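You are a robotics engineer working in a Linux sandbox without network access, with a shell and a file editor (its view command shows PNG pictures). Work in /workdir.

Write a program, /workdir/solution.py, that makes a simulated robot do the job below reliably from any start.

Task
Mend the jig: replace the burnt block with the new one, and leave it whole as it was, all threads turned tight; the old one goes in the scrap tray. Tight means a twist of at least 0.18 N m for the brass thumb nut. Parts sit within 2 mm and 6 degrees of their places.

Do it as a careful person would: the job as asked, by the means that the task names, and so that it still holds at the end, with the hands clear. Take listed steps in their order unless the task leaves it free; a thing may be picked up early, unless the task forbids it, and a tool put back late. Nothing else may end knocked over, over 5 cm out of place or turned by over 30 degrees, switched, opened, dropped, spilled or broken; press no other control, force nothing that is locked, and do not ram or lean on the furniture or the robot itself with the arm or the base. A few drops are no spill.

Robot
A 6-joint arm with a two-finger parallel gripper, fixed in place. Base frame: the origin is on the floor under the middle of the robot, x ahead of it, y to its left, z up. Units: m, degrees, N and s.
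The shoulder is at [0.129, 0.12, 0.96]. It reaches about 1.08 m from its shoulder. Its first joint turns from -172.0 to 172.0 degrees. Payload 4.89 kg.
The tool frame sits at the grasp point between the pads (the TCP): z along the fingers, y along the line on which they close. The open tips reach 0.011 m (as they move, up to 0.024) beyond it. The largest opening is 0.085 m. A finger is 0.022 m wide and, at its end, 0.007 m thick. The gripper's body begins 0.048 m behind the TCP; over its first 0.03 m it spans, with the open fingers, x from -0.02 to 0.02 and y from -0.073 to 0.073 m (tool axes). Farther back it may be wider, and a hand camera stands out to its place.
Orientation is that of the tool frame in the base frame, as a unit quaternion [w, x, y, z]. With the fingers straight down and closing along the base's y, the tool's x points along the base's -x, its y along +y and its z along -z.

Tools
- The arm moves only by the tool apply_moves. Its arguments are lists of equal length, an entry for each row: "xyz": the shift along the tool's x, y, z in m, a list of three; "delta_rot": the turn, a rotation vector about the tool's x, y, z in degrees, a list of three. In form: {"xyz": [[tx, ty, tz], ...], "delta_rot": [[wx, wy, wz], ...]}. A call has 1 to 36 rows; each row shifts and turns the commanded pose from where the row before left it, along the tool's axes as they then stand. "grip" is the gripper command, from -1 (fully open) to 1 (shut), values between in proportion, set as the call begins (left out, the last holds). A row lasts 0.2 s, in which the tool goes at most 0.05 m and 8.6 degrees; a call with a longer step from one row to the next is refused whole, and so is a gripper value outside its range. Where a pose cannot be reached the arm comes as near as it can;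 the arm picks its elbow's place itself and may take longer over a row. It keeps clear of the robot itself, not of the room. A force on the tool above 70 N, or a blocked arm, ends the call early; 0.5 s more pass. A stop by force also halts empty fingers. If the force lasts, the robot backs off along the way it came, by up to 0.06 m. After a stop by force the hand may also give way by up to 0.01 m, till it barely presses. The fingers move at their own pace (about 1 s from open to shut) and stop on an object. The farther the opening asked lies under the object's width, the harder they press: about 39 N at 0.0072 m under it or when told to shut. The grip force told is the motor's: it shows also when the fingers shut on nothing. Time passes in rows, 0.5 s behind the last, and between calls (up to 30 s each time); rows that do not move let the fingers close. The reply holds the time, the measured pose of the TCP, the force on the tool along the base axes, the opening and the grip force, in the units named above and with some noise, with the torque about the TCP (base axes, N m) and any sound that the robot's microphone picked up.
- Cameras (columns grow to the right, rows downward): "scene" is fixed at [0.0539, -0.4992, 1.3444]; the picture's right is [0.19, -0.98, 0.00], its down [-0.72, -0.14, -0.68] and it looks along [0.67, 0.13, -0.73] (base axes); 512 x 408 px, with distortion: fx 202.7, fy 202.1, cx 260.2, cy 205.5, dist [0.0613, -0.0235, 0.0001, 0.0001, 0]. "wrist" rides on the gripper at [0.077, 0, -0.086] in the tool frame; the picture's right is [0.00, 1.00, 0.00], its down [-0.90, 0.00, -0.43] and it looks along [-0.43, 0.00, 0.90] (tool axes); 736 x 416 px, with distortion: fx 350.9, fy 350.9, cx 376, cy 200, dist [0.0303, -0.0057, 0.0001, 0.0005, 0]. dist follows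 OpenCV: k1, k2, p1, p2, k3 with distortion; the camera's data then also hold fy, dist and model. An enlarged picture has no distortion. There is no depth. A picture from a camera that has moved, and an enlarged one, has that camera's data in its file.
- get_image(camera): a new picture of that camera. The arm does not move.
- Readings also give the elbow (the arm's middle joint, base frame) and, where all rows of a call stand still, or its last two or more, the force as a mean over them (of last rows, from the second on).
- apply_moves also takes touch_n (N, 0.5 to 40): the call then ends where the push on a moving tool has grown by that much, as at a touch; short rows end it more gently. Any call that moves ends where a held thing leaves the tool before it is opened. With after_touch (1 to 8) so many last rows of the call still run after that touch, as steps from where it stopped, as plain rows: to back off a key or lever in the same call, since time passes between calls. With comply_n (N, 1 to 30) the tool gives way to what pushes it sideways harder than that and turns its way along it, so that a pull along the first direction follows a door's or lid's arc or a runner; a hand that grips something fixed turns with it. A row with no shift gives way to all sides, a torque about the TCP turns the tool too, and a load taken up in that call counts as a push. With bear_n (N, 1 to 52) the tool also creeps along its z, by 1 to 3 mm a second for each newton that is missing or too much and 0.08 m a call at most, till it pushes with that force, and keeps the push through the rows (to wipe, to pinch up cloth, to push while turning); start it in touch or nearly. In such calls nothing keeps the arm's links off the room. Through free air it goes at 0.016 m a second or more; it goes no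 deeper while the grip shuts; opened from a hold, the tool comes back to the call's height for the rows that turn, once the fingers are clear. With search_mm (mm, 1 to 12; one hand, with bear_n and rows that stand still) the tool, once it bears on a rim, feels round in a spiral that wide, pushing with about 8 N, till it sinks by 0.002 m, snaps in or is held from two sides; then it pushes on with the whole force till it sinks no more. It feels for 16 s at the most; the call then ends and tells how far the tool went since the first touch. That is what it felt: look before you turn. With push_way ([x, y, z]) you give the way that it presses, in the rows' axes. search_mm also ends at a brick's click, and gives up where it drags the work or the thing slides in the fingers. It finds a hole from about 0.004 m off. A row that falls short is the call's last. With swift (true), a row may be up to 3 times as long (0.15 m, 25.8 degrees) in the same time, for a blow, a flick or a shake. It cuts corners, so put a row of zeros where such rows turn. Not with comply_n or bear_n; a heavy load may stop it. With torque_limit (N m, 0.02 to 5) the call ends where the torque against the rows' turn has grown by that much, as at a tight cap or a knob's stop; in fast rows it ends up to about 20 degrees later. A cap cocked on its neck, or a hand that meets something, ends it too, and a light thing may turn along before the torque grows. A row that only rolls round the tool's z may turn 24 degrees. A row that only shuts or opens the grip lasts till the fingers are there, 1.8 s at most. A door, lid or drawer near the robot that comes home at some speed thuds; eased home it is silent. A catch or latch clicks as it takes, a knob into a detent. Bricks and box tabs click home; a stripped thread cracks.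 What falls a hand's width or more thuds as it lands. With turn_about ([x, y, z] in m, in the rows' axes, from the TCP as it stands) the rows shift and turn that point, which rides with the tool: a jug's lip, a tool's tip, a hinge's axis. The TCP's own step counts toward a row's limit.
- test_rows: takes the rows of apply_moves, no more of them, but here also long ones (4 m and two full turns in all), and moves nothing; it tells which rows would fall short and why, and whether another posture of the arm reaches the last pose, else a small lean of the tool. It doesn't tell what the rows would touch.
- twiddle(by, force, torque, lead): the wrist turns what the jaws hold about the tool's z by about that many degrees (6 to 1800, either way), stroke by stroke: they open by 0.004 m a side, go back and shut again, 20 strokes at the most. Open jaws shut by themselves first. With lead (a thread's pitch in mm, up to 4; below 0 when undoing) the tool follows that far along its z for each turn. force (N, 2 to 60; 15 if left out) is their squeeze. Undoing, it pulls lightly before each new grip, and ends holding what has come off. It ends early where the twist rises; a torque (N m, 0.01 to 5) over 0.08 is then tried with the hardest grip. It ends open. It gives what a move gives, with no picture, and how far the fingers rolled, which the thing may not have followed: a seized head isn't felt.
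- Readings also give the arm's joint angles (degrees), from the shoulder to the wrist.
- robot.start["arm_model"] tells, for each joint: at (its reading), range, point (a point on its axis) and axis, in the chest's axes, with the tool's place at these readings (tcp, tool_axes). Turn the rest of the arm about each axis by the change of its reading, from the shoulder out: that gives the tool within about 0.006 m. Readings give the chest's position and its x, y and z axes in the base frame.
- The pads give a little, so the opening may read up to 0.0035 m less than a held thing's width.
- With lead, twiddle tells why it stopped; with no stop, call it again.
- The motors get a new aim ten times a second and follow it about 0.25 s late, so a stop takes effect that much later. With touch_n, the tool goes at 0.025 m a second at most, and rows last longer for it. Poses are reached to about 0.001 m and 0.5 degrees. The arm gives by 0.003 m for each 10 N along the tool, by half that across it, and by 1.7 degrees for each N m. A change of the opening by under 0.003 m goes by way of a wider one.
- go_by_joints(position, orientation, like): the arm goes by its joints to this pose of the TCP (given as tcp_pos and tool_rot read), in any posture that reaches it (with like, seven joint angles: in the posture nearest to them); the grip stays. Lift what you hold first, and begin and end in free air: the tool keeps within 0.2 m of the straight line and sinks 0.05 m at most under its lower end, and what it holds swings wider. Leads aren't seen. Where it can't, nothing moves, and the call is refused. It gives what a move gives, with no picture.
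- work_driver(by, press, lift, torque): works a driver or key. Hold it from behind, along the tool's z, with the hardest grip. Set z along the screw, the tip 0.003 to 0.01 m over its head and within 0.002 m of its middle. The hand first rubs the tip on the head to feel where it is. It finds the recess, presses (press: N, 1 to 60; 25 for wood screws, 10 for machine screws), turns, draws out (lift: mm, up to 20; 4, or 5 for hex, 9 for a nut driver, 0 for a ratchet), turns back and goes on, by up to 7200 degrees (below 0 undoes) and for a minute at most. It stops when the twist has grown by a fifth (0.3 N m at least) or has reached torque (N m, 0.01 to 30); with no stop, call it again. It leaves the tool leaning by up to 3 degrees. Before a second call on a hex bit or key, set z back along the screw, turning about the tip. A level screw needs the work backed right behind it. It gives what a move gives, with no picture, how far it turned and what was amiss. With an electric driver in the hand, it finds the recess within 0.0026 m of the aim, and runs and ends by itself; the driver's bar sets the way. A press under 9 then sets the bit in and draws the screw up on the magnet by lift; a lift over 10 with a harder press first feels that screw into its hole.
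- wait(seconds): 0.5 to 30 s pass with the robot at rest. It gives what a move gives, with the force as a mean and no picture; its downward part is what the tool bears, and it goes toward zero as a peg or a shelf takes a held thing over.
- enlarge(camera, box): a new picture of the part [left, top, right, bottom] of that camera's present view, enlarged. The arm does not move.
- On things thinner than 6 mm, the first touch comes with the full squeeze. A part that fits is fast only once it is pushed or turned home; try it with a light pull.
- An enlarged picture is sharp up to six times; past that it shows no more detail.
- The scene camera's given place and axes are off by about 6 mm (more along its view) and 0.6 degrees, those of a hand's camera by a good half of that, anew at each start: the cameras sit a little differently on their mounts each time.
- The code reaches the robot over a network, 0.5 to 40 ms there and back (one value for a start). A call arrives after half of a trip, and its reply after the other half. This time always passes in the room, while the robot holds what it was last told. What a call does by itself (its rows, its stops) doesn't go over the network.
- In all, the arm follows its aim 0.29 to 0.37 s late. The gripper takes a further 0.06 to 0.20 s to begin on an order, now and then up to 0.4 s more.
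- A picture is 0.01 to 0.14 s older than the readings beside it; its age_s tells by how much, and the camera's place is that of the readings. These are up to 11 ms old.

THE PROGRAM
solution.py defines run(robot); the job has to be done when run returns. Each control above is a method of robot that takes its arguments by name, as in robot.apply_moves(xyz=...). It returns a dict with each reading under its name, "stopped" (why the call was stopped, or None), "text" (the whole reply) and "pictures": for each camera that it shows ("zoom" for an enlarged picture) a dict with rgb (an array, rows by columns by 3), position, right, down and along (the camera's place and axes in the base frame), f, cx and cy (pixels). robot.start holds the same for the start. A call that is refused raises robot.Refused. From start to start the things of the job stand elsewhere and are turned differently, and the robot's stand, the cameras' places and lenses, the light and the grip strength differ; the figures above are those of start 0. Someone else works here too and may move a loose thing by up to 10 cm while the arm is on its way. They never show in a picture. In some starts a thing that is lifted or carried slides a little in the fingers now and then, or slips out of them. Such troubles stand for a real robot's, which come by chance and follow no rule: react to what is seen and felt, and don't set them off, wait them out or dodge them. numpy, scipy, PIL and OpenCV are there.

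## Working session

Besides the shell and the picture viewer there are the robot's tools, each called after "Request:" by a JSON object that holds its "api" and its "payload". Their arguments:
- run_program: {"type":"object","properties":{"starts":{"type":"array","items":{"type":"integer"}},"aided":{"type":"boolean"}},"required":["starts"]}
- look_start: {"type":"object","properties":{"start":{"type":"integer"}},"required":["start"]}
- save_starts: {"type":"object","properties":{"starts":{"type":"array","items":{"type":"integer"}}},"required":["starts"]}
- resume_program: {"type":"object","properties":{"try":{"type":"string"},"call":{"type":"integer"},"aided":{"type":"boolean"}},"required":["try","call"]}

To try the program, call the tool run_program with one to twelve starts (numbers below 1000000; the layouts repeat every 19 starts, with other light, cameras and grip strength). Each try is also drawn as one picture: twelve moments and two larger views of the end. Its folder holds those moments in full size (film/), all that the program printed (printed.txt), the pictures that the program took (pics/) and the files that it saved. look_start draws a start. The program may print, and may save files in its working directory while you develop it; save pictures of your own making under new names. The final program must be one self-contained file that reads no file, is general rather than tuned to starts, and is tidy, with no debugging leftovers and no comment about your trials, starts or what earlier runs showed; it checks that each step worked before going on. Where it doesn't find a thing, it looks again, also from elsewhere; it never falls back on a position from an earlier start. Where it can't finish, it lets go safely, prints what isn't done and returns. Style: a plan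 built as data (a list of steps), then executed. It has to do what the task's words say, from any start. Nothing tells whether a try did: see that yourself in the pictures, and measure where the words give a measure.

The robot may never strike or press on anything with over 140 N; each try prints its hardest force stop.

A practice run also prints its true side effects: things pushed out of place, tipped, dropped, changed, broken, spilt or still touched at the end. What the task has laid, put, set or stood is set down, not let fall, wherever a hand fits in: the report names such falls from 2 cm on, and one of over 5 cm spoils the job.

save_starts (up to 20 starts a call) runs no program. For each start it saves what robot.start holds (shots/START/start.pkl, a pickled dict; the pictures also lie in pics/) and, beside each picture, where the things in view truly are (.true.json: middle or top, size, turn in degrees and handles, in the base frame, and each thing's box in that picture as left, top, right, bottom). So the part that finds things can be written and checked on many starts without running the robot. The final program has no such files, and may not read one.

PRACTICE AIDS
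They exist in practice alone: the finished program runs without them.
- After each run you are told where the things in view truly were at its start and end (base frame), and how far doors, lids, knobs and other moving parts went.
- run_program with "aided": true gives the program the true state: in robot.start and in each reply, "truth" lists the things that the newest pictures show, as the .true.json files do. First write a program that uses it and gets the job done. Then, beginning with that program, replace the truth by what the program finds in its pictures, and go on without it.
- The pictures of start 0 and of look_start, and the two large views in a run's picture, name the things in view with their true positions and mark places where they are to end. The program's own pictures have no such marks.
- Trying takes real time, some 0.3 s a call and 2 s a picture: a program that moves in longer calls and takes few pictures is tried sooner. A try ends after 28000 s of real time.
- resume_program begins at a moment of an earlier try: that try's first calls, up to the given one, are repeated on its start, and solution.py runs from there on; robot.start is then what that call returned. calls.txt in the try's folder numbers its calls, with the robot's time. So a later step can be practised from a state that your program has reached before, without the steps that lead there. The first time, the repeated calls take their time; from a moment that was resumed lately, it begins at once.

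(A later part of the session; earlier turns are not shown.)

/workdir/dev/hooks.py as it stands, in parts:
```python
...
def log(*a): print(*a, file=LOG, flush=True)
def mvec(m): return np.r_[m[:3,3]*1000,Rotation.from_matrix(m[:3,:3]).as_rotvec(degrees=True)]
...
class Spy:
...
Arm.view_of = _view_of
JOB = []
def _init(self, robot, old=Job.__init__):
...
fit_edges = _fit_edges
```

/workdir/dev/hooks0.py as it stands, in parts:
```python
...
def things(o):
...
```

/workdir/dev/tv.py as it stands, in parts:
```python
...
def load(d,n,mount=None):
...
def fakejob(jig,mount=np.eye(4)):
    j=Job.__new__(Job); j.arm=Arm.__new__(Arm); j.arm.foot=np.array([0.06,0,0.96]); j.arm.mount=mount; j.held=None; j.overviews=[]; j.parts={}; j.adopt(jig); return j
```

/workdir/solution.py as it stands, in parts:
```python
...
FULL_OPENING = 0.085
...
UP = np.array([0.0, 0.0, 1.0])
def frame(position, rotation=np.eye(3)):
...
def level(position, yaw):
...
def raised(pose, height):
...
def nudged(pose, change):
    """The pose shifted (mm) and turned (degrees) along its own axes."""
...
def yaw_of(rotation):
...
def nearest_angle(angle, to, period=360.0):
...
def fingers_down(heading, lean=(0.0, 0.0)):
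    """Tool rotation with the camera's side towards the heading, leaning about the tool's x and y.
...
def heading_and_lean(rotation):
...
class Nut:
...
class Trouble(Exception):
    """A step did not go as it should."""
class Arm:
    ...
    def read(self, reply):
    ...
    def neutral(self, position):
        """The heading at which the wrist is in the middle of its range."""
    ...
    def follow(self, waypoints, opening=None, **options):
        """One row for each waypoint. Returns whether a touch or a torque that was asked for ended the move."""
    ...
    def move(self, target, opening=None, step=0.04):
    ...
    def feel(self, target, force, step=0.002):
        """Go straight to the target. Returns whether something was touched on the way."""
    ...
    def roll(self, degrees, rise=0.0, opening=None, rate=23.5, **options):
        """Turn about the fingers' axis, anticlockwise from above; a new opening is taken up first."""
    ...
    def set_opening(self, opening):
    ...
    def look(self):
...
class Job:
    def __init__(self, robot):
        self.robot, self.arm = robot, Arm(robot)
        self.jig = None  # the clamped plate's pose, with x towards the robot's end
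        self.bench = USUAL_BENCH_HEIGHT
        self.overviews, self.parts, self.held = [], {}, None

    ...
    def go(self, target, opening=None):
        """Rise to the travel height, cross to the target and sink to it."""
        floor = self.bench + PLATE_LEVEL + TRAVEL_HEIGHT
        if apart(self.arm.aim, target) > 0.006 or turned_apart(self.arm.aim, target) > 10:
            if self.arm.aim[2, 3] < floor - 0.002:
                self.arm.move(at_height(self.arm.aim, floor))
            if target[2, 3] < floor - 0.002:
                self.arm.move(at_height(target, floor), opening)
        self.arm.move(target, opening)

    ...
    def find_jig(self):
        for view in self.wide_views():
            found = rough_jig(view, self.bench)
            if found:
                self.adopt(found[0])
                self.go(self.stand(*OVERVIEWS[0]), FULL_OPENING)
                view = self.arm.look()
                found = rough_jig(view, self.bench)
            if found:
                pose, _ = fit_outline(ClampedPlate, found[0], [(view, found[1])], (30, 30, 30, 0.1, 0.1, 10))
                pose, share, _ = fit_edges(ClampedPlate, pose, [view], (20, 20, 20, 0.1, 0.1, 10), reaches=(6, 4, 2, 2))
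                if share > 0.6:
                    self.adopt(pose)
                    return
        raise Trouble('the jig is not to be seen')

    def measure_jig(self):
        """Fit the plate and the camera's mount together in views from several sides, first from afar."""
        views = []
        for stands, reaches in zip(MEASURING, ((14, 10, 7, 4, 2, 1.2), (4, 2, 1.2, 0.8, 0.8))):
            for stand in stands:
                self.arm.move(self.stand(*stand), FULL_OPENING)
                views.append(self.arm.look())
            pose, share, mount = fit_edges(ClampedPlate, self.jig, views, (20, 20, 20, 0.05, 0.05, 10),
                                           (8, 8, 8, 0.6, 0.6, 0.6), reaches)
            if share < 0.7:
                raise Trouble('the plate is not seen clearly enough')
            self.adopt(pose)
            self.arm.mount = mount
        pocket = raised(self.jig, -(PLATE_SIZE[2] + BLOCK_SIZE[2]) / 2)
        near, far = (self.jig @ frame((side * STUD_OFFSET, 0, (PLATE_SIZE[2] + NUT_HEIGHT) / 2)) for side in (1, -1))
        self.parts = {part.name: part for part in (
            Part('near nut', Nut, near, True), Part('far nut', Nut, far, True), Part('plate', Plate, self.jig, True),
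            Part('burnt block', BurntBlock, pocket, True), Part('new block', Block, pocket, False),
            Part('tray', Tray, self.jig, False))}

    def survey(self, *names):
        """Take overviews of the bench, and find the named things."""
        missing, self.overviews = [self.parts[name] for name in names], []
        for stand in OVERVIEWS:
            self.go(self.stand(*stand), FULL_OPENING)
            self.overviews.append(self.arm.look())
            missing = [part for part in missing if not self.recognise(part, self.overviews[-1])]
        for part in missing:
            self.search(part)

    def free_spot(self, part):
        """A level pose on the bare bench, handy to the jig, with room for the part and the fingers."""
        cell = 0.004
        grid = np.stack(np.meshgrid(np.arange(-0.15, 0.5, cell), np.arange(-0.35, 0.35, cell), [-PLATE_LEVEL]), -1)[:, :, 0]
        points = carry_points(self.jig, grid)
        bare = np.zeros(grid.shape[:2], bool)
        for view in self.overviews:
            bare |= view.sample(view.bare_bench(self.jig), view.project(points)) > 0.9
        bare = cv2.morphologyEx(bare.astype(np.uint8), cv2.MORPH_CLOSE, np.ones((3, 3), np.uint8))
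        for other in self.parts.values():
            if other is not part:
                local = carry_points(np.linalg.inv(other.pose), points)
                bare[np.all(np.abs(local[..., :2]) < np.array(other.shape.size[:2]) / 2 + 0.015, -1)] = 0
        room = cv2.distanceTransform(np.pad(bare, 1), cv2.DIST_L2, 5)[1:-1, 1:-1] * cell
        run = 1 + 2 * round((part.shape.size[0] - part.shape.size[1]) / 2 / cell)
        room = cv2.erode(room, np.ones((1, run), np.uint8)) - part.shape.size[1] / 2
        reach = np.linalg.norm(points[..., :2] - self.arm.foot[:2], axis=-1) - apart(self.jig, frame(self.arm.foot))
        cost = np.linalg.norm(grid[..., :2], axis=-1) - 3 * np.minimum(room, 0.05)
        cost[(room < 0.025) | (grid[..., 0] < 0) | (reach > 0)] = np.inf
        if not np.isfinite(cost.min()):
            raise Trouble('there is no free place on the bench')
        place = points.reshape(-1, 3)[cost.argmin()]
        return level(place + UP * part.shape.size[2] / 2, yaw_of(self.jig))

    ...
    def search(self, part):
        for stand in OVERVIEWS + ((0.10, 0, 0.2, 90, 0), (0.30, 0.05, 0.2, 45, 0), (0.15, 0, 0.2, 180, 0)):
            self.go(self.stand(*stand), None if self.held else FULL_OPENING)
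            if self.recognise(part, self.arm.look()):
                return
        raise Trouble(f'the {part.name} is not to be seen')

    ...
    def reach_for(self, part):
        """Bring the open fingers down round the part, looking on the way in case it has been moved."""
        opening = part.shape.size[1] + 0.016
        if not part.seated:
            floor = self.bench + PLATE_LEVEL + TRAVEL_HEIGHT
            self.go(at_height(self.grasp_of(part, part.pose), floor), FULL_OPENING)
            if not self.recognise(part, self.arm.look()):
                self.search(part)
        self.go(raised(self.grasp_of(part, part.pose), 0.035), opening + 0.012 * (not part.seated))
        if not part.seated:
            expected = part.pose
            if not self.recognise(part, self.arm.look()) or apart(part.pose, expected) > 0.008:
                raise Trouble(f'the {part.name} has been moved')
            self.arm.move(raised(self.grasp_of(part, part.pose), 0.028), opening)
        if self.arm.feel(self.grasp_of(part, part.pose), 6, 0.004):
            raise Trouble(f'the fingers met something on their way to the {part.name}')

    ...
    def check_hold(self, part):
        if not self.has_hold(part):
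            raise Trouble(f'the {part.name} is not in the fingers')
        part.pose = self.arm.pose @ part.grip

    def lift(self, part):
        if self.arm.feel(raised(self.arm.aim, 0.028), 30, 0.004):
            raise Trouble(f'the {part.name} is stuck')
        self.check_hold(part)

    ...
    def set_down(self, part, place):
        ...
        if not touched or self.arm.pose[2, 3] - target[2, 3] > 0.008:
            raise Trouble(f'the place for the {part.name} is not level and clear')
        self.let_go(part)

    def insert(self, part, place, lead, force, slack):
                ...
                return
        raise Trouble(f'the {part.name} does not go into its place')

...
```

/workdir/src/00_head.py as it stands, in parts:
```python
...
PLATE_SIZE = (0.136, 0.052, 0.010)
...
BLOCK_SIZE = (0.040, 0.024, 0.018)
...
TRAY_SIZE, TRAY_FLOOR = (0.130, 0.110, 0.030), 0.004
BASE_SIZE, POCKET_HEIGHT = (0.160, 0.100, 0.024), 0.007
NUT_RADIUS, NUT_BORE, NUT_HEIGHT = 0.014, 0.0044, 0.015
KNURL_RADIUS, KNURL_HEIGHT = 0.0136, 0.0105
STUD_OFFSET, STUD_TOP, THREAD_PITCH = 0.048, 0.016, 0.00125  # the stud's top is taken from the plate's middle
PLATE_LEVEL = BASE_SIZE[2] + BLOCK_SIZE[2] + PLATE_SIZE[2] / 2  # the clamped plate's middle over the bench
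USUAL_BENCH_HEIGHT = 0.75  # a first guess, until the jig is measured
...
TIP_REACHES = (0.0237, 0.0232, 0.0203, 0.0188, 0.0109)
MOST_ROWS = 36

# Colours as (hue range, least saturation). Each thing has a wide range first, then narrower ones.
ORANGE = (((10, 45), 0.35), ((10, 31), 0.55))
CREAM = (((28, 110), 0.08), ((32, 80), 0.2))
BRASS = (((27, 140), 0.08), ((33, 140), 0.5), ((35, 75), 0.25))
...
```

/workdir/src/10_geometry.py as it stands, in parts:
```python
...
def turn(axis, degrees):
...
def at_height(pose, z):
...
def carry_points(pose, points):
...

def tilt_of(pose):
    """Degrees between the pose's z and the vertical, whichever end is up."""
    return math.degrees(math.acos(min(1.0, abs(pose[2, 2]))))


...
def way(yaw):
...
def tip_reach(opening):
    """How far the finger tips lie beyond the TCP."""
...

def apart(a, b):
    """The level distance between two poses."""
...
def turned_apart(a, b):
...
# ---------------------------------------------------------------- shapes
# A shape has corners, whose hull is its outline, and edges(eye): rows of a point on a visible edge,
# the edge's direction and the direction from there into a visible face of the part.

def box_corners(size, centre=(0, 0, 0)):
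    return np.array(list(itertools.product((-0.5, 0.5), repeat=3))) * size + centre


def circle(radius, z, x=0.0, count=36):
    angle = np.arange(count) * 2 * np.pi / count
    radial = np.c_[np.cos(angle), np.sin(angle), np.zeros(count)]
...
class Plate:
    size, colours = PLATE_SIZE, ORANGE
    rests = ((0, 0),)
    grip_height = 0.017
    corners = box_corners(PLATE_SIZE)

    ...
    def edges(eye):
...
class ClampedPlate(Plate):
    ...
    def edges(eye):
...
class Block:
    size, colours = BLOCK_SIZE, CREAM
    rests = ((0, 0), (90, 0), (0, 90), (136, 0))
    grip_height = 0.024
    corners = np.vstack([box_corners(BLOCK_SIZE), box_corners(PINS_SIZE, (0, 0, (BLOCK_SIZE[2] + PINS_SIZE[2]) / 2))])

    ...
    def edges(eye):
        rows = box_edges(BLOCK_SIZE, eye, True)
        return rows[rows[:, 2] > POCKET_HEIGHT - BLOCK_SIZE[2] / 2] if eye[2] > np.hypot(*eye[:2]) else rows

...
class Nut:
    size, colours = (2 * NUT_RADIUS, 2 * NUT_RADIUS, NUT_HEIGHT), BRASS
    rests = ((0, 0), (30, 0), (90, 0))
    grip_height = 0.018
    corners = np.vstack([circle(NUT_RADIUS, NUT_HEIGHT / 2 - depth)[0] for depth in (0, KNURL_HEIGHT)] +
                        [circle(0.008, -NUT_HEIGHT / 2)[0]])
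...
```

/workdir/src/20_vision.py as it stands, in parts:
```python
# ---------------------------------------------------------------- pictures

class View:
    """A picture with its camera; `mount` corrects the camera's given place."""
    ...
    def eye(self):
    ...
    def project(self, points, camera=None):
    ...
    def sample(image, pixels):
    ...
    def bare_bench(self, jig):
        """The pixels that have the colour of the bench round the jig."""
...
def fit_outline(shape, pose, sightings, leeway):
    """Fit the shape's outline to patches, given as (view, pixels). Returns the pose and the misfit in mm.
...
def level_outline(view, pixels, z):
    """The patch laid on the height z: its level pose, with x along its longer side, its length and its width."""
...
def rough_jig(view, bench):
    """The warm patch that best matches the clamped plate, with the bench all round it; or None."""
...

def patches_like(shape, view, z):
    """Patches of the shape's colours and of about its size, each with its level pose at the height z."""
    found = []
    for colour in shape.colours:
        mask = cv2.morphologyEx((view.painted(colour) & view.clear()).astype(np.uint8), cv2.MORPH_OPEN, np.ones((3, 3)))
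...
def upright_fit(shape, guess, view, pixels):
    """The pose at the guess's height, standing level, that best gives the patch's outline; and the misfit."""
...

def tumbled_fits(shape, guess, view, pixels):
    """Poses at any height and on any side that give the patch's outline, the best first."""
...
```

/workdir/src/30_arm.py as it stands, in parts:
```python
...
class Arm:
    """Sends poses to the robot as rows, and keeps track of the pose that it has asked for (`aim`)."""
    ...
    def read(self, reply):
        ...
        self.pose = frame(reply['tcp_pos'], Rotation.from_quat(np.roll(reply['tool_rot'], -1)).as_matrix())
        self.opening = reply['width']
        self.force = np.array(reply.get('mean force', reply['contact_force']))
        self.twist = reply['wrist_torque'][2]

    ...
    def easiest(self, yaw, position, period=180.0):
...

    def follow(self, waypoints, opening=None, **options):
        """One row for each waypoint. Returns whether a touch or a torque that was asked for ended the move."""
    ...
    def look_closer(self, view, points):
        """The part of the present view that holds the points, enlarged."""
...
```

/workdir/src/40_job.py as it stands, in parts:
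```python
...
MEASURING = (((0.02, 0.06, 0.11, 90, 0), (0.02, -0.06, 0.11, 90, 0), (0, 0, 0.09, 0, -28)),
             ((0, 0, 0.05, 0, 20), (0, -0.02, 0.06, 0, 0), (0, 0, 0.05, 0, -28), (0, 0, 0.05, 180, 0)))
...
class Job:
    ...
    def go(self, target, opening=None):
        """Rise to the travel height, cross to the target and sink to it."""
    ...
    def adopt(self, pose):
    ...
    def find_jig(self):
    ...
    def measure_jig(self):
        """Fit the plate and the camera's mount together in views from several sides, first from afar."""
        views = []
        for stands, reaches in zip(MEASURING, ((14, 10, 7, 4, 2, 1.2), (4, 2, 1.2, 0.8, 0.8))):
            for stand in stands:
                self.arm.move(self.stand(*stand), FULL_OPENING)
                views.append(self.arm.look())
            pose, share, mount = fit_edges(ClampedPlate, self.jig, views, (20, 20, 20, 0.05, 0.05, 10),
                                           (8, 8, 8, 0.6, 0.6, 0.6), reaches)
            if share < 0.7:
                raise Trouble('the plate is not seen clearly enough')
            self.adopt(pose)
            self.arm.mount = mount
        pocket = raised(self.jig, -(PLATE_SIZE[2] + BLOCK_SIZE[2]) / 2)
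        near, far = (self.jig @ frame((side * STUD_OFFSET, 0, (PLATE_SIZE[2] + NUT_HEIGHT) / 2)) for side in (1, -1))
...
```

Request:
{"api": "run_program", "payload": {"starts": [13,5], "aided": true}}

```text
start 13: the program ran to its end; ended at 236 s after 253 calls; force stops 0; side effects: tj nut1 is still touched; picture: runs/019_start13/film.png
truly, at the start (base frame, m): orange clamp plate middle [0.785, 0.134, 0.797], turned -135.0 degrees; new block middle [0.723, 0.224, 0.765], turned -50.0 degrees; brass thumb nut middle [0.819, 0.168, 0.81], turned -135.0 degrees; brass thumb nut middle [0.751, 0.1, 0.81], turned -135.0 degrees; burnt block middle [0.785, 0.134, 0.789], turned -135.0 degrees; scrap tray top [0.687, -0.118, 0.754], turned -142.0 degrees
truly, at the end (base frame, m): orange clamp plate middle [0.785, 0.134, 0.797], turned -135.0 degrees; new block middle [0.723, 0.224, 0.765], turned -50.0 degrees; brass thumb nut middle [0.819, 0.168, 0.81], turned -135.0 degrees; brass thumb nut middle [0.751, 0.1, 0.81], turned -107.0 degrees; burnt block middle [0.785, 0.134, 0.789], turned -135.0 degrees; scrap tray top [0.687, -0.118, 0.754], turned -142.0 degrees; scrap tray middle [0.687, -0.118, 0.765], turned -142.0 degrees; test jig leaflet middle [1.099, 0.29, 0.883], turned -131.0 degrees
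-4 h218 n-135.0 T-0.02(0.03) w27.6 | h214 n-139.0 T0.07(0.03) w27.6 | h210 n-142.0 T0.03(0.05) w27.6 | h206 n-146.0 T0.03(0.03) w27.6 | h202 n-146.0 T0.04(0.07) w27.5 | h198 n-148.0 T0.03(0.09) w27.5 | h194 n-151.0 T0.05(0.06) w26.9 | h190 n-153.0 T0.05(0.05) w27.4 | h186 n-156.0 T0.13(0.06) w27.4 | h183 n-158.0 T0.25(0.06) w27.4 | h179 n-160.0 T0.23(0.03) w27.8 | h175 n-160.0 T0.17(0.06) w27.8 | h170 n-161.0 T0.11(0.04) w28.2
-4 h170 n-161.0 T0.05(0.05) w28.0 | h166 n-161.0 T0.00(0.07) w28.0 | h162 n-161.0 T-0.06(0.08) w27.5 | h158 n-160.0 T-0.12(0.08) w27.2 | h154 n-161.0 T0.06(0.09) w26.8 | h151 n-161.0 T0.18(0.04) w26.8 | h146 n-162.0 T0.18(0.11) w27.5
4 h147 n-162.0 T0.10(0.04) w27.5 | h150 n-162.0 T0.11(0.04) w27.0 | h154 n-161.0 T-0.09(0.03) w26.9 | h158 n-160.0 T-0.18(0.13) w27.2 | h162 n-156.0 T-0.12(0.06) w27.2 | h166 n-152.0 T-0.17(0.02) w27.2 | h170 n-148.0 T-0.09(0.03) w27.2 | h174 n-144.0 T-0.04(0.04) w27.2 | h178 n-139.0 T0.01(0.02) w27.2 | h182 n-135.0 T-0.04(0.03) w27.2 | h186 n-131.0 T-0.05(0.02) w27.2 | h190 n-127.0 T-0.03(0.02) w27.2 | h194 n-123.0 T-0.02(0.01) w27.2 | h198 n-119.0 T-0.01(0.02) w27.2 | h202 n-115.0 T-0.00(0.02) w27.2 | h206 n-111.0 T-0.01(0.01) w27.2 | h210 n-107.0 T-0.03(0.01) w27.2

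start 5: the program ran to its end; ended at 239 s after 253 calls; force stops 0; side effects: tj nut1 is still touched; picture: runs/019_start5/film.png
truly, at the start (base frame, m): orange clamp plate middle [0.65, -0.51, 0.797], turned 180.0 degrees; new block middle [0.411, -0.593, 0.765], turned -137.0 degrees; brass thumb nut middle [0.698, -0.51, 0.81], turned -180.0 degrees; brass thumb nut middle [0.602, -0.51, 0.81], turned -180.0 degrees; burnt block middle [0.65, -0.51, 0.789], turned 180.0 degrees; scrap tray top [0.296, -0.572, 0.754], turned 175.0 degrees; scrap tray middle [0.296, -0.572, 0.765], turned 175.0 degrees
truly, at the end (base frame, m): orange clamp plate middle [0.65, -0.51, 0.797], turned 180.0 degrees; new block middle [0.411, -0.593, 0.765], turned -137.0 degrees; brass thumb nut middle [0.698, -0.51, 0.81], turned -180.0 degrees; brass thumb nut middle [0.602, -0.51, 0.81], turned -158.0 degrees; burnt block middle [0.65, -0.51, 0.789], turned 180.0 degrees; scrap tray top [0.296, -0.572, 0.754], turned 175.0 degrees; scrap tray middle [0.296, -0.572, 0.765], turned 175.0 degrees; test jig leaflet middle [1.024, -0.59, 0.883], turned 173.0 degrees
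-4 h167 n-180.0 T-0.03(0.02) w27.4 | h163 n176.0 T0.03(0.02) w27.4 | h159 n172.0 T0.03(0.03) w27.4 | h155 n169.0 T-0.01(0.01) w27.4 | h151 n166.0 T0.10(0.05) w26.7 | h147 n163.0 T0.10(0.06) w27.3 | h143 n161.0 T0.16(0.05) w27.3 | h139 n158.0 T0.20(0.05) w27.3 | h135 n158.0 T0.17(0.03) w27.9 | h131 n158.0 T0.07(0.07) w28.0 | h127 n158.0 T0.05(0.05) w28.0 | h123 n157.0 T-0.04(0.05) w27.7 | h119 n158.0 T-0.06(0.05) w27.7
-4 h119 n158.0 T-0.04(0.07) w27.7 | h115 n158.0 T-0.02(0.02) w27.2 | h111 n157.0 T0.13(0.07) w27.2 | h107 n157.0 T0.20(0.04) w27.2 | h103 n156.0 T0.13(0.02) w27.5 | h99 n156.0 T0.14(0.04) w27.8 | h95 n156.0 T0.05(0.08) w27.8
4 h95 n156.0 T-0.01(0.03) w28.1 | h99 n156.0 T-0.06(0.05) w28.1 | h103 n156.0 T0.06(0.07) w27.5 | h107 n156.0 T0.07(0.11) w27.1 | h111 n157.0 T0.04(0.06) w27.1 | h115 n157.0 T-0.12(0.07) w27.1 | h119 n161.0 T-0.17(0.04) w27.1 | h123 n165.0 T-0.10(0.02) w27.1 | h127 n169.0 T-0.07(0.02) w27.1 | h130 n173.0 T-0.01(0.03) w27.1 | h134 n177.0 T-0.02(0.03) w27.1 | h139 n-179.0 T-0.02(0.00) w27.1 | h143 n-175.0 T-0.04(0.02) w27.1 | h147 n-171.0 T-0.04(0.01) w27.1 | h151 n-167.0 T-0.03(0.02) w27.1 | h155 n-162.0 T-0.04(0.03) w27.1 | h159 n-158.0 T-0.04(0.02) w27.1
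```

```bash
cd /workdir; python3 - <<'E'
p='src/40_job.py'; s=open(p).read()
old=s[s.index("        views = []\n        for stands, reaches"):s.index("        pocket = raised(self.jig")]
new='''        views = []
        for stands, reaches in zip(MEASURING, ((14, 10, 7, 4, 2, 1.2), (10, 7, 7, 4, 4, 2, 1.2, 0.8, 0.8))):
            for stand in stands:
                self.arm.move(self.stand(*stand), FULL_OPENING)
                views.append(self.arm.look())
            pose, share, mount = fit_edges(ClampedPlate, self.jig, views, (20, 20, 20, 0.05, 0.05, 10),
                                           (8, 8, 8, 0.6, 0.6, 0.6), reaches)
            if share < 0.7:
                raise Trouble('the plate is not seen clearly enough')
            self.adopt(pose)
            self.arm.mount = mount
'''
open(p,'w').write(s.replace(old,new))
E
cat > dev/e12.py <<'E'
def run(robot):
    j = Job(Spy(robot)); a = j.arm
    j.find_jig(); j.measure_jig(); print('jig', j.jig[:3, 3] * 1e3, yaw_of(j.jig), mvec(a.mount))
    nut = j.parts['near nut']
    start = frame(nut.home[:3, 3] + UP * Nut.grip_height, fingers_down(a.neutral(nut.home[:3, 3]) + 30))
    j.go(raised(start, 0.03), 0.040); a.feel(start, 6, 0.004)
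    def angle():
        a.robot.get_image(camera='wrist')
        return min([t for t in TRUTH[0] if 'nut' in t['name']], key=lambda t: np.linalg.norm(np.array(t['centre']) - nut.home[:3, 3]))['yaw']
    n0 = angle()
    def delta(): return -nearest_angle(angle() - n0, 0)
    def reset():
        a.set_opening(0.036); a.move(start); a.set_opening(0); a.roll(delta() + 10, rate=5); a.set_opening(0.036); a.move(start)
    for rate, lim in ((3, .3), (3, .45), (3, 1), (8, .45), (8, 1), (20, 1)):
        out = []
        for k in range(2):
            s = a.roll(-90, opening=0, rate=rate, torque_limit=lim); out.append((s, round(nearest_angle(heading_and_lean(a.pose[:3, :3])[0] - heading_and_lean(start[:3,:3])[0], 0)), a.twist)); g = a.reply['grasp_force']
            a.set_opening(0.036); out.append(delta()); a.move(start)
        print(rate, lim, out, g); reset()
    for tq in (0.3, 0.45):
        r = a.robot.twiddle(by=120, force=15, torque=tq, lead=1.25); a.read(r); a.aim = a.pose.copy(); print('twiddle', tq, r['stopped'], r['fingers rolled'], r['strokes'], delta(), 'crack' in r['text']); reset()
    a.move(raised(start, 0.05))
E
cat src/[0-4]* dev/hooks.py dev/e12.py > solution.py
```

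```text
(no output)
```

Request:
{"api": "run_program", "payload": {"starts": [13,5,10,2], "aided": true}}

```text
start 13: the program ran to its end; ended at 224 s after 138 calls; force stops 0; side effects: none; picture: runs/020_start13/film.png
truly, at the start (base frame, m): orange clamp plate middle [0.785, 0.134, 0.797], turned -135.0 degrees; new block middle [0.723, 0.224, 0.765], turned -50.0 degrees; brass thumb nut middle [0.819, 0.168, 0.81], turned -135.0 degrees; brass thumb nut middle [0.751, 0.1, 0.81], turned -135.0 degrees; burnt block middle [0.785, 0.134, 0.789], turned -135.0 degrees; scrap tray top [0.687, -0.118, 0.754], turned -142.0 degrees
truly, at the end (base frame, m): orange clamp plate middle [0.785, 0.134, 0.797], turned -135.0 degrees; new block middle [0.723, 0.224, 0.765], turned -50.0 degrees; brass thumb nut middle [0.819, 0.168, 0.81], turned -135.0 degrees; brass thumb nut middle [0.751, 0.1, 0.81], turned -125.0 degrees; burnt block middle [0.785, 0.134, 0.789], turned -135.0 degrees; scrap tray top [0.687, -0.118, 0.754], turned -142.0 degrees; scrap tray middle [0.687, -0.118, 0.765], turned -142.0 degrees; test jig leaflet middle [1.099, 0.29, 0.883], turned -131.0 degrees
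jig [784.67 134.06 796.92] -135.17653252648032 [ 0.26 -2.59 -1.16  0.35  0.32  0.2 ]
3 0.3 [(True, -22, -0.22), 14.0, (True, -1, -0.14), 19.0] 39.7
3 0.45 [(True, -30, -0.28), 20.0, (True, -1, -0.35), 22.0] 39.9
3 1 [(False, -89, 0.15), 25.0, (False, -89, 0.17), 27.0] 40.1
8 0.45 [(True, -4, -0.28), 24.0, (True, -6, -0.19), 24.0] 39.6
8 1 [(False, -89, 0.14), 25.0, (False, -89, 0.09), 26.0] 39.7
20 1 [(False, -89, 0.16), 26.0, (False, -89, 0.18), 27.0] 39.9
twiddle 0.3 the twist at the wrist rose to the torque asked for 0.0 2 23.0 False
twiddle 0.45 the twist at the wrist rose to the torque asked for 28.0 2 25.0 False

start 5: the program ran to its end; ended at 240 s after 138 calls; force stops 0; side effects: none; picture: runs/020_start5/film.png
truly, at the start (base frame, m): orange clamp plate middle [0.65, -0.51, 0.797], turned 180.0 degrees; new block middle [0.411, -0.593, 0.765], turned -137.0 degrees; brass thumb nut middle [0.698, -0.51, 0.81], turned -180.0 degrees; brass thumb nut middle [0.602, -0.51, 0.81], turned -180.0 degrees; burnt block middle [0.65, -0.51, 0.789], turned 180.0 degrees; scrap tray top [0.296, -0.572, 0.754], turned 175.0 degrees; scrap tray middle [0.296, -0.572, 0.765], turned 175.0 degrees
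truly, at the end (base frame, m): orange clamp plate middle [0.65, -0.51, 0.797], turned 180.0 degrees; new block middle [0.411, -0.593, 0.765], turned -137.0 degrees; brass thumb nut middle [0.698, -0.51, 0.81], turned -180.0 degrees; brass thumb nut middle [0.602, -0.51, 0.81], turned -177.0 degrees; burnt block middle [0.65, -0.51, 0.789], turned 180.0 degrees; scrap tray top [0.296, -0.572, 0.754], turned 175.0 degrees; scrap tray middle [0.296, -0.572, 0.765], turned 175.0 degrees; test jig leaflet middle [1.024, -0.59, 0.883], turned 173.0 degrees
jig [ 650.06 -509.71  797.71] -179.924658102603 [ 3.18  2.64 -2.29 -0.21 -0.16  0.59]
3 0.3 [(True, -16, -0.23), 14.0, (True, -2, -0.21), 12.0] 35.7
3 0.45 [(True, -54, -0.13), 20.0, (True, -26, -0.16), 21.0] 35.6
3 1 [(False, -89, 0.43), 23.0, (False, -89, 0.36), 25.0] 35.2
8 0.45 [(True, -27, -0.15), 23.0, (True, -29, -0.09), 23.0] 36.1
8 1 [(False, -89, 0.22), 24.0, (False, -89, 0.21), 25.0] 35.9
20 1 [(False, -89, 0.19), 26.0, (False, -89, 0.38), 26.0] 35.9
twiddle 0.3 the twist at the wrist rose to the torque asked for 0.0 2 25.0 False
twiddle 0.45 the twist at the wrist rose to the torque asked for 53.0 2 23.0 False

start 10: the program ran to its end; ended at 239 s after 138 calls; force stops 0; side effects: none; picture: runs/020_start10/film.png
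truly, at the start (base frame, m): orange clamp plate middle [0.82, 0.17, 0.797], turned -135.0 degrees; new block middle [0.755, 0.027, 0.765], turned -131.0 degrees; brass thumb nut middle [0.854, 0.204, 0.81], turned -135.0 degrees; brass thumb nut middle [0.786, 0.136, 0.81], turned -135.0 degrees; burnt block middle [0.82, 0.17, 0.789], turned -135.0 degrees; scrap tray top [0.611, -0.092, 0.754], turned -142.0 degrees
truly, at the end (base frame, m): orange clamp plate middle [0.82, 0.17, 0.797], turned -135.0 degrees; new block middle [0.755, 0.027, 0.765], turned -131.0 degrees; brass thumb nut middle [0.854, 0.204, 0.81], turned -135.0 degrees; brass thumb nut middle [0.786, 0.136, 0.81], turned -125.0 degrees; burnt block middle [0.82, 0.17, 0.789], turned -135.0 degrees; scrap tray top [0.611, -0.092, 0.754], turned -142.0 degrees; scrap tray middle [0.611, -0.092, 0.765], turned -142.0 degrees
jig [820.16 169.97 797.1 ] -134.916695656243 [ -4.23   3.53 -12.47   0.23   0.07   0.12]
3 0.3 [(True, -26, -0.18), 15.0, (True, -1, -0.11), 18.0] 34.0
3 0.45 [(True, -34, -0.14), 20.0, (True, -4, -0.12), 20.0] 34.0
3 1 [(False, -90, 0.11), 21.0, (False, -90, 0.07), 23.0] 34.0
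8 0.45 [(True, -35, -0.13), 21.0, (True, -8, -0.12), 22.0] 34.0
8 1 [(False, -89, -0.01), 21.0, (False, -89, 0.1), 22.0] 33.6
20 1 [(False, -89, 0.04), 22.0, (False, -89, 0.09), 22.0] 33.8
twiddle 0.3 the twist at the wrist rose to the torque asked for 18.0 2 18.0 False
twiddle 0.45 None 120.0 3 22.0 False

start 2: the program ran to its end; ended at 251 s after 138 calls; force stops 0; side effects: none; picture: runs/020_start2/film.png
truly, at the start (base frame, m): orange clamp plate middle [0.7, -0.51, 0.797], turned 180.0 degrees; new block middle [0.669, -0.386, 0.765], turned 41.0 degrees; brass thumb nut middle [0.748, -0.51, 0.81], turned -180.0 degrees; brass thumb nut middle [0.652, -0.51, 0.81], turned -180.0 degrees; scrap tray top [0.428, -0.646, 0.754], turned 173.0 degrees
truly, at the end (base frame, m): orange clamp plate middle [0.7, -0.51, 0.797], turned 180.0 degrees; new block middle [0.669, -0.386, 0.765], turned 41.0 degrees; brass thumb nut middle [0.748, -0.51, 0.81], turned -180.0 degrees; brass thumb nut middle [0.652, -0.51, 0.81], turned -176.0 degrees; burnt block middle [0.7, -0.51, 0.789], turned 180.0 degrees; scrap tray top [0.428, -0.646, 0.754], turned 173.0 degrees; scrap tray middle [0.428, -0.646, 0.765], turned 173.0 degrees; test jig leaflet middle [1.04, -0.655, 0.883], turned -178.0 degrees
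jig [ 699.85 -510.07  797.53] 179.96696565089883 [ 1.92 -0.03  0.43  0.35  0.13 -0.08]
3 0.3 [(True, -19, -0.13), 14.0, (True, -1, -0.19), 15.0] 31.2
3 0.45 [(True, -27, -0.12), 20.0, (True, -28, -0.14), 21.0] 31.9
3 1 [(False, -89, 0.36), 22.0, (False, -90, 0.2), 23.0] 31.7
8 0.45 [(True, -29, -0.1), 21.0, (False, -89, 0.22), 22.0] 31.6
8 1 [(False, -89, 0.38), 22.0, (False, -89, 0.31), 23.0] 31.6
20 1 [(False, -89, 0.12), 24.0, (False, -89, 0.09), 24.0] 31.3
twiddle 0.3 the twist at the wrist rose to the torque asked for 19.0 2 20.0 False
twiddle 0.45 None 120.0 3 22.0 False
```

```bash
cd /workdir; python3 - <<'E'
s=open('dev/e12.py').read()
s=s[:s.index("    for rate, lim in")]+'''    for dz, dx, rate, swift in ((0, 0, 20, 0), (-1, 0, 20, 0), (-1.8, 0, 20, 0), (-3, 0, 20, 0), (3, 0, 20, 0), (-1, 5, 20, 0), (-1, 0, 24, 1)):
        out = []; at = nudged(start, np.array([dx, 0, -dz, 0, 0, 0]))
        for k in range(3):
            a.move(at); a.set_opening(0); f = a.force[2]
            if dx: a.follow([frame(start[:3, 3]) @ level((0, 0, 0), -8 * i) @ frame(-start[:3, 3]) @ at for i in range(1, 12)])
            else: a.roll(-96, rate=rate, **({'swift': True} if swift else {}))
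            out.append((round(f), a.twist)); g = a.reply['grasp_force']
            a.set_opening(0.036); out.append(delta())
        print(dz, dx, rate, out, g, 'heard' in a.reply['text']); reset()
    a.move(raised(start, 0.05))
'''
open('dev/e12.py','w').write(s.replace("print('jig', j.jig[:3, 3] * 1e3, yaw_of(j.jig), mvec(a.mount))","print('jig', j.jig[:3, 3] * 1e3)"))
E
cat src/[0-4]* dev/hooks.py dev/e12.py > solution.py
```

```text
(no output)
```

Request:
{"api": "run_program", "payload": {"starts": [13,2], "aided": true}}

```text
start 13: the program ran to its end; ended at 266 s after 184 calls; force stops 0; side effects: none; picture: runs/021_start13/film.png
truly, at the start (base frame, m): orange clamp plate middle [0.785, 0.134, 0.797], turned -135.0 degrees; new block middle [0.723, 0.224, 0.765], turned -50.0 degrees; brass thumb nut middle [0.819, 0.168, 0.81], turned -135.0 degrees; brass thumb nut middle [0.751, 0.1, 0.81], turned -135.0 degrees; burnt block middle [0.785, 0.134, 0.789], turned -135.0 degrees; scrap tray top [0.687, -0.118, 0.754], turned -142.0 degrees
truly, at the end (base frame, m): orange clamp plate middle [0.785, 0.134, 0.797], turned -135.0 degrees; new block middle [0.723, 0.224, 0.765], turned -50.0 degrees; brass thumb nut middle [0.819, 0.168, 0.81], turned -135.0 degrees; brass thumb nut middle [0.751, 0.1, 0.81], turned -169.0 degrees; burnt block middle [0.785, 0.134, 0.789], turned -135.0 degrees; scrap tray top [0.687, -0.118, 0.754], turned -142.0 degrees; scrap tray middle [0.687, -0.118, 0.765], turned -142.0 degrees; test jig leaflet middle [1.099, 0.29, 0.883], turned -131.0 degrees
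jig [784.76 134.12 796.95]
0 0 20 [(0, 0.43), 26.0, (0, 0.39), 26.0, (0, 0.37), 27.0] 40.1 False
-1 0 20 [(0, 0.33), 27.0, (1, 0.33), 27.0, (0, 0.34), 27.0] 39.8 False
-1.8 0 20 [(2, 0.19), 30.0, (1, 0.13), 32.0, (2, 0.09), 32.0] 39.7 False
-3 0 20 [(4, 0.2), 33.0, (5, 0.2), 34.0, (4, 0.21), 34.0] 40.1 False
3 0 20 [(1, 0.23), 34.0, (0, 0.21), 34.0, (1, 0.23), 34.0] 40.1 False
-1 5 20 [(0, 0.37), 34.0, (1, 0.28), 35.0, (1, 0.32), 35.0] 39.6 False
-1 0 24 [(1, 0.2), 35.0, (0, -0.01), 35.0, (0, 0.19), 35.0] 39.3 False

start 2: the program ran to its end; ended at 253 s after 184 calls; force stops 0; side effects: none; picture: runs/021_start2/film.png
truly, at the start (base frame, m): orange clamp plate middle [0.7, -0.51, 0.797], turned 180.0 degrees; new block middle [0.669, -0.386, 0.765], turned 41.0 degrees; brass thumb nut middle [0.748, -0.51, 0.81], turned -180.0 degrees; brass thumb nut middle [0.652, -0.51, 0.81], turned -180.0 degrees; scrap tray top [0.428, -0.646, 0.754], turned 173.0 degrees
truly, at the end (base frame, m): orange clamp plate middle [0.7, -0.51, 0.797], turned 180.0 degrees; new block middle [0.669, -0.386, 0.765], turned 41.0 degrees; brass thumb nut middle [0.748, -0.51, 0.81], turned -180.0 degrees; brass thumb nut middle [0.652, -0.51, 0.81], turned 151.0 degrees; burnt block middle [0.7, -0.51, 0.789], turned 180.0 degrees; scrap tray top [0.428, -0.646, 0.754], turned 173.0 degrees; scrap tray middle [0.428, -0.646, 0.765], turned 173.0 degrees; test jig leaflet middle [1.04, -0.655, 0.883], turned -178.0 degrees
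jig [ 699.88 -510.26  797.25]
0 0 20 [(0, 0.34), 23.0, (0, 0.34), 23.0, (0, 0.34), 23.0] 31.1 False
-1 0 20 [(0, 0.23), 23.0, (0, 0.34), 23.0, (0, 0.36), 23.0] 31.7 False
-1.8 0 20 [(2, 0.39), 26.0, (1, 0.44), 27.0, (1, 0.46), 28.0] 32.0 False
-3 0 20 [(2, 0.39), 28.0, (4, 0.32), 29.0, (2, 0.31), 30.0] 31.8 False
3 0 20 [(0, 0.36), 29.0, (0, 0.3), 29.0, (0, 0.31), 29.0] 31.5 False
-1 5 20 [(0, 0.1), 29.0, (0, 0.12), 29.0, (0, 0.13), 30.0] 31.7 False
-1 0 24 [(1, 0.3), 29.0, (0, 0.38), 29.0, (0, 0.34), 30.0] 32.0 False
```

```bash
cd /workdir; python3 - <<'E'
exec(open('dev/tv.py').read())
import json
for k in range(19):
    T={}
    for f in glob.glob(f'shots/{k}/pics/*.true.json'):
        for t in json.load(open(f))['things']: T[t['name']]=t
    p=T['orange clamp plate']; J=level(p['centre'],p['yaw']); o=[]
    for n,t in T.items():
        if 'leaflet' in n:
            c=carry_points(np.linalg.inv(J)@level(t['centre'],t['yaw']),box_corners(t['size'])); o.append(('leaf',c.min(0).round(2),c.max(0).round(2)))
        elif not any(w in n for w in ('nut','plate','block','tray')): o.append(n)
    print(k,p['centre'][:2],p['yaw'],o)
s=pickle.load(open('shots/0/start.pkl','rb')); m=s['arm_model']
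print({k:np.round(v,3).tolist() for k,v in m.items() if k in('range','point','tcp','at')})
E
```

```text
0 [0.65, -0.61] 180.0 []
1 [0.7, -0.56] 180.0 []
2 [0.7, -0.51] 180.0 []
3 [0.785, 0.205] -135.0 []
4 [0.65, -0.56] 180.0 []
5 [0.65, -0.51] 180.0 []
6 [0.82, 0.24] -135.0 []
7 [0.6, -0.56] 180.0 []
8 [0.65, -0.51] 180.0 []
9 [0.6, -0.56] 180.0 []
10 [0.82, 0.17] -135.0 []
11 [0.75, -0.51] 180.0 []
12 [0.65, -0.61] 180.0 []
13 [0.785, 0.134] -135.0 []
14 [0.6, -0.61] 180.0 []
15 [0.65, -0.56] 180.0 []
16 [0.65, -0.56] 180.0 []
17 [0.6, -0.51] 180.0 []
18 [0.65, -0.56] 180.0 []
{'at': [-29.79, -1.3, 0.0, 110.35, 109.05, 90.01, -29.79], 'range': [[-170.0, 170.0], [-95.0, 112.0], [0.0, 0.0], [2.0, 164.0], [-66.0, 273.0], [-170.0, 170.0], [-175.0, 175.0]], 'point': [[0.06, 0.0, 0.0], [0.129, 0.12, 0.0], [0.129, 0.12, 0.0], [0.055, 0.011, 0.425], [0.377, -0.173, 0.297], [0.44, -0.063, 0.297], [0.527, -0.113, 0.197]], 'tcp': [0.527, -0.113, 0.055]}
```

```bash
cd /workdir; python3 - <<'E'
exec(open('dev/tv.py').read())
for d in sorted(glob.glob('runs/011_*')+glob.glob('runs/020_*')):
    J=None;seen=set()
    for f in sorted(glob.glob(d+'/v0[01]*.pkl')):
        T=pickle.load(open(f,'rb'))['truth'] or []
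        for t in T:
            if 'plate' in t['name'] and J is None: J=level(t['centre'],t['yaw'])
        for t in T:
            if J is not None and not any(w in t['name'] for w in ('nut','plate','block','tray')) and t['name'] not in seen and 'centre' in t:
                seen.add(t['name']); c=carry_points(np.linalg.inv(J)@level(t['centre'],t['yaw']),box_corners(t['size'])); print(d,t['name'],c.min(0),c.max(0))
E
```

```text
runs/011_start0 test jig leaflet [-0.55  0.01 -0.05] [-0.13  0.22  0.22]
runs/011_start10 test jig leaflet [-0.6   0.   -0.05] [-0.18  0.21  0.22]
runs/011_start13 test jig leaflet [-0.55  0.   -0.05] [-0.12  0.22  0.22]
runs/011_start17 test jig leaflet [-0.61 -0.03 -0.05] [-0.19  0.17  0.22]
runs/011_start4 test jig leaflet [-0.55  0.04 -0.05] [-0.13  0.24  0.22]
runs/011_start7 test jig leaflet [-0.59 -0.01 -0.05] [-0.16  0.19  0.22]
runs/020_start10 test jig leaflet [-0.6   0.   -0.05] [-0.18  0.21  0.22]
runs/020_start13 test jig leaflet [-0.55  0.   -0.05] [-0.12  0.22  0.22]
runs/020_start2 test jig leaflet [-0.55  0.04 -0.05] [-0.13  0.25  0.22]
runs/020_start5 test jig leaflet [-0.59 -0.04 -0.05] [-0.15  0.2   0.22]
```

```bash
cd /workdir; cp -r src src_old1; python3 - <<'E'
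def sub(p, old, new):
    s=open(p).read(); assert old in s, (p, old); open(p,'w').write(s.replace(old,new))
h='src/00_head.py'
sub(h,"BASE_SIZE, POCKET_HEIGHT = (0.160, 0.100, 0.024), 0.007\n","BASE_SIZE, POCKET_SIZE = (0.160, 0.100, 0.024), (0.050, 0.034, 0.007)\n")
sub(h,"STUD_OFFSET, STUD_TOP, THREAD_PITCH = 0.048, 0.016, 0.00125  # the stud's top is taken from the plate's middle\n",
"STUD_OFFSET, THREAD_PITCH, THREAD_LENGTH = 0.048, 0.00125, 0.0075\nPOST_SIZE, STUD_SIZE = (0.016, 0.016, 0.018), (0.008, 0.008, 0.039)\n")
sub(h,"MOST_ROWS = 36\n","""MOST_ROWS = 36
HAND_LENGTH, WRIST_REACH = 0.24, 0.91
LEANS = (-25.0, 55.0)  # about the line on which the fingers close; the camera limits the first
""")
g='src/10_geometry.py'
sub(g,"POCKET_HEIGHT","POCKET_SIZE[2]")
sub(g,'''def tilt_of(pose):
    """Degrees between the pose's z and the vertical, whichever end is up."""
    return math.degrees(math.acos(min(1.0, abs(pose[2, 2]))))
''','''def tilt_of(pose):
    """Degrees between the pose's z and straight up."""
    return math.degrees(math.acos(np.clip(pose[2, 2], -1, 1)))
''')
sub(g,'''def apart(a, b):''','''def righting_lean(grip):
    """The lean that stands a part, held in this pose, as nearly upright as the hand allows."""
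    x, y, z = grip[:3, 2]
    if abs(y) > 0.7:
        return -math.copysign(30, y), 0.0
    return np.clip(-math.degrees(math.asin(y)), -30, 30), np.clip(math.degrees(math.atan2(x, -z)), *LEANS)


def hand_points(opening):
    """Points that fill the fingers, the gripper, the camera and the wrist, in the tool's frame."""
    inner, tip = opening / 2, tip_reach(opening)
    spans = (((-0.012, 0.012), (inner, inner + 0.009), (tip - 0.02, tip)),
             ((-0.012, 0.012), (inner, inner + 0.013), (tip - 0.035, tip - 0.02)),
             ((-0.016, 0.016), (inner, inner + 0.03), (-0.048, tip - 0.035)),
             ((-0.02, 0.02), (0, 0.073), (-0.078, -0.048)),
             ((-0.04, 0.1), (0, 0.04), (-0.13, -0.072)),
             ((-0.06, 0.06), (0, 0.06), (-0.3, -0.13)))
    half = np.vstack([list(itertools.product(*(np.linspace(*ends, 6) for ends in span))) for span in spans])
    return np.vstack([half, half * (1, -1, 1)])


def clearance(points, boxes):
    """The least gap between the points and the boxes, given as (pose, size); below 0 if a point lies inside one."""
    return min((np.abs(carry_points(np.linalg.inv(pose), points)) - np.array(size) / 2).max(1).min()
               for pose, size in boxes)


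def apart(a, b):''')
sub(g,'''# A shape has corners, whose hull is its outline, and edges(eye): rows of a point on a visible edge,
# the edge's direction and the direction from there into a visible face of the part.
''','''# A shape has
#   corners: points whose hull is its outline;
#   edges(eye): rows of a point on a visible edge, the edge's direction, and the way from there into a visible face;
#   match: the share of these edges that a picture has to bear out;
#   rests: the turns about x and y in which it may come to lie;
#   closings: the lines on which fingers can close on it, each with its width there, the usual one first;
#   grip_height: how far over its middle the TCP stands when it is held;
#   fitting: the length over which it is guided into its place, the push for that, and the gap that may be left.
''')
sub(g,'''    size, colours = PLATE_SIZE, ORANGE
    rests = ((0, 0),)
    grip_height = 0.017
''','''    size, colours, match = PLATE_SIZE, ORANGE, 0.7
    rests = ((0, 0), (40, 0), (80, 0))
    closings = ((way(90), PLATE_SIZE[1]), (UP, PLATE_SIZE[2]))
    grip_height, fitting = 0.017, (0.021, 5, 0.0015)
''')
sub(g,'''    size, colours = BLOCK_SIZE, CREAM
    rests = ((0, 0), (90, 0), (0, 90), (136, 0))
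    grip_height = 0.024
''','''    size, colours, match = BLOCK_SIZE, CREAM, 0.65
    rests = ((0, 0), (45, 0), (90, 0), (136, 0), (0, 45), (0, 90))
    closings = ((way(90), BLOCK_SIZE[1]), (way(0), BLOCK_SIZE[0]))
    grip_height, fitting = 0.024, (0.008, 16, 0.0013)
''')
sub(g,'''    size, colours = (2 * NUT_RADIUS, 2 * NUT_RADIUS, NUT_HEIGHT), BRASS
    rests = ((0, 0), (30, 0), (90, 0))
    grip_height = 0.018
''','''    size, colours, match = (2 * NUT_RADIUS, 2 * NUT_RADIUS, NUT_HEIGHT), BRASS, 0.5
    rests = ((0, 0), (30, 0), (90, 0), (180, 0))
    closings = tuple((way(yaw), 2 * NUT_RADIUS) for yaw in range(0, 180, 15))
    grip_height, fitting = 0.018, (0.0035, 5, 0.0018)
''')
v='src/20_vision.py'
s=open(v).read(); s=s[:s.index('def tumbled_fits')]+'''def tumbled_fit(shape, guess, views):
    """The pose, at any height and on any side, that the views bear out best; and the share of its edges seen."""
    fits = []
    for colour in shape.colours:
        sightings = []
        for view in views:
            patches = [pixels for _, pixels in patches_like(shape, view, guess[2, 3], [colour])]
            middle = view.project(guess[:3, 3])
            sightings += [(view, min(patches, key=lambda p: np.linalg.norm(p.mean(0) - middle)))] if patches else []
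        if len(sightings) > 1:
            start, _, _ = level_outline(*sightings[0], guess[2, 3])
            fits += [fit_outline(shape, start @ frame((0, 0, 0), turn('z', yaw) @ turn('xy', rest)), sightings, (20,) * 6)
                     for rest in shape.rests for yaw in (0, 90, 180, 270)]
    distinct = []
    for pose, misfit in sorted(fits, key=lambda fit: fit[1]):
        if misfit < 4 and all(pose[:3, 2] @ other[:3, 2] < 0.97 or apart(pose, other) > 0.003 for other, _ in distinct):
            distinct.append((pose, misfit))
    results = [fit_edges(shape, pose, views, (5, 5, 5, 10, 10, 10), reaches=(4, 3, 2, 1, 0.7))[:2] + (misfit,)
               for pose, misfit in distinct[:6]]
    return max(results, key=lambda result: result[1] - 0.1 * result[2], default=(guess, 0.0))[:2]
'''
s=s.replace('''def patches_like(shape, view, z):
    """Patches of the shape's colours and of about its size, each with its level pose at the height z."""
    found = []
    for colour in shape.colours:''','''def patches_like(shape, view, z, colours):
    """Patches of these colours and of about the shape's size, each with its level pose at the height z."""
    found = []
    for colour in colours:''')
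open(v,'w').write(s)
a='src/30_arm.py'
sub(a,'''    def follow(self, waypoints''','''    def can_take(self, pose):
        """Whether the pose lies within the reach of the arm and the range of its wrist."""
        wrist = pose[:3, 3] - HAND_LENGTH * pose[:3, 2]
        return np.linalg.norm((wrist - self.foot)[:2]) < WRIST_REACH and abs(self.wrist_turn(pose)) < 150

    def wrist_turn(self, pose):
        return nearest_angle(heading_and_lean(pose[:3, :3])[0] - self.neutral(pose[:3, 3]), 0)

    def follow(self, waypoints''')
sub(a,'''        self.opening = reply['width']
''','''        self.opening = reply['width']
        self.grips = reply['grasp_force'] > 10 and self.opening > 0.004
''')
E
cat > src/40_job.py <<'E'
# ---------------------------------------------------------------- the bench

# Poses of the hand as (along the jig, towards its front, over the plate, heading from the front, lean about y).
OVERVIEWS = ((0.11, 0.05, 0.26, 0, 0), (0.25, 0.08, 0.20, 0, 0), (0.16, -0.08, 0.20, 0, 0))
FURTHER_VIEWS = ((0.02, 0, 0.16, 90, 0), (0.10, 0.14, 0.20, 90, 0), (0.35, 0.05, 0.20, 45, 0), (0.15, -0.05, 0.20, 180, 0))
MEASURING = (((0.02, 0.06, 0.11, 90, 0), (0.02, -0.06, 0.11, 90, 0), (0, 0, 0.09, 0, -28)),
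             ((0, 0, 0.05, 0, 20), (0, -0.02, 0.06, 0, 0), (0, 0, 0.05, 0, -28), (0, 0, 0.05, 180, 0)))
TRAVEL_HEIGHT = 0.07  # of the TCP over the clamped plate
WORK_RADIUS = 0.55  # loose things are sought this far from the jig
FAR_LIMIT = 0.115  # the hand goes no farther past the jig's middle, since the leaflet stands behind it


class Part:
    def __init__(self, name, shape, home, seated):
        self.name, self.shape = name, shape
        self.home = home  # its pose in the whole jig
        self.pose = home  # where it was last seen or put
        self.seated = seated  # it sits in the jig or on its thread
        self.lost = False  # it may lie anyhow
        self.grip = None  # its pose in the tool's frame while it is held

    @property
    def corners(self):
        return carry_points(self.pose, self.shape.corners)

    @property
    def boxes(self):
        if self.shape is not Tray:
            low, high = self.shape.corners.min(0), self.shape.corners.max(0)
            return [(self.pose @ frame((low + high) / 2), high - low)]
        size, wall = np.array(TRAY_SIZE), 0.006
        return [(self.pose @ frame(side * axis * (size - wall) / 2), size * (1 - axis) + wall * axis)
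                for side, axis in [*itertools.product((-1, 1), np.eye(3)[:2]), (-1, UP)]]

    def is_home(self):
        period = 1.0 if self.shape is Nut else 180.0
        return (np.linalg.norm(self.pose[:3, 3] - self.home[:3, 3]) < 0.002 and tilt_of(self.pose) < 4 and
                abs(nearest_angle(yaw_of(self.pose) - yaw_of(self.home), 0, period)) < 4)

    def sits_square(self):
        """Whether it is held upright, by its middle and across its width."""
        across = 1.0 if self.shape is Nut else abs(self.grip[1, 1])
        return (self.grip[2, 2] < -math.cos(math.radians(4 if self.shape is Nut else 10)) and across > 0.98 and
                abs(self.grip[0, 3]) < (0.002 if self.shape is Nut else 0.008))


class Bench:
    """Finds the jig and the loose things, and knows where the hand can go among them."""

    def __init__(self, robot):
        self.robot, self.arm = robot, Arm(robot)
        self.jig = None  # the clamped plate's pose, with x towards the robot's end
        self.height = USUAL_BENCH_HEIGHT
        self.overviews, self.parts, self.held = [], {}, None

    # ---- getting about

    @property
    def travel_height(self):
        return self.height + PLATE_LEVEL + TRAVEL_HEIGHT

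    def rise(self):
        if self.arm.aim[2, 3] < self.travel_height - 0.002:
            self.arm.move(at_height(self.arm.aim, self.travel_height))

    def go(self, target, opening=None):
        """Rise to the travel height, cross to the target and sink to it."""
        if apart(self.arm.aim, target) > 0.006 or turned_apart(self.arm.aim, target) > 10:
            self.rise()
            if target[2, 3] < self.travel_height - 0.002:
                self.arm.move(at_height(target, self.travel_height), opening)
        self.arm.move(target, opening)

    def look_from(self, pose):
        self.go(pose, None if self.held else FULL_OPENING)
        return self.arm.look()

    def stand(self, along, forward, over, heading, lean):
        yaw = yaw_of(self.jig)
        side = math.copysign(1, nearest_angle(self.arm.neutral(self.jig[:3, 3]) - yaw, 0))
        return frame(carry_points(self.jig, (along, side * forward, over)),
                     fingers_down(yaw + side * (90 - heading), (0, lean)))

    def over(self, pose, height, heading):
        """The hand straight over the pose, so far above the travel height; but no nearer the leaflet than it may go."""
        local = carry_points(np.linalg.inv(self.jig), pose[:3, 3])
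        position = carry_points(self.jig, (max(local[0], 0.07 - FAR_LIMIT), local[1], TRAVEL_HEIGHT + height))
        return frame(position, fingers_down(heading))

    def obstacles(self, part):
        """Everything but the part, as boxes."""
        top = BASE_SIZE[2]
        standing = [((0, 0, -0.1), (3, 3, 0.1)), ((0, 0, 0), BASE_SIZE), ((0, 0, top), POCKET_SIZE),
                    ((-FAR_LIMIT - 0.25, 0, 0), (0.5, 0.5, 0.3))]
        standing += [((side * STUD_OFFSET, 0, top), size) for side in (-1, 1) for size in (POST_SIZE, STUD_SIZE)]
        return ([(self.jig @ frame(foot + UP * (size[2] / 2 - PLATE_LEVEL)), size) for foot, size in standing] +
                [box for other in self.parts.values() if other is not part for box in other.boxes])

    # ---- the jig

    def wide_views(self):
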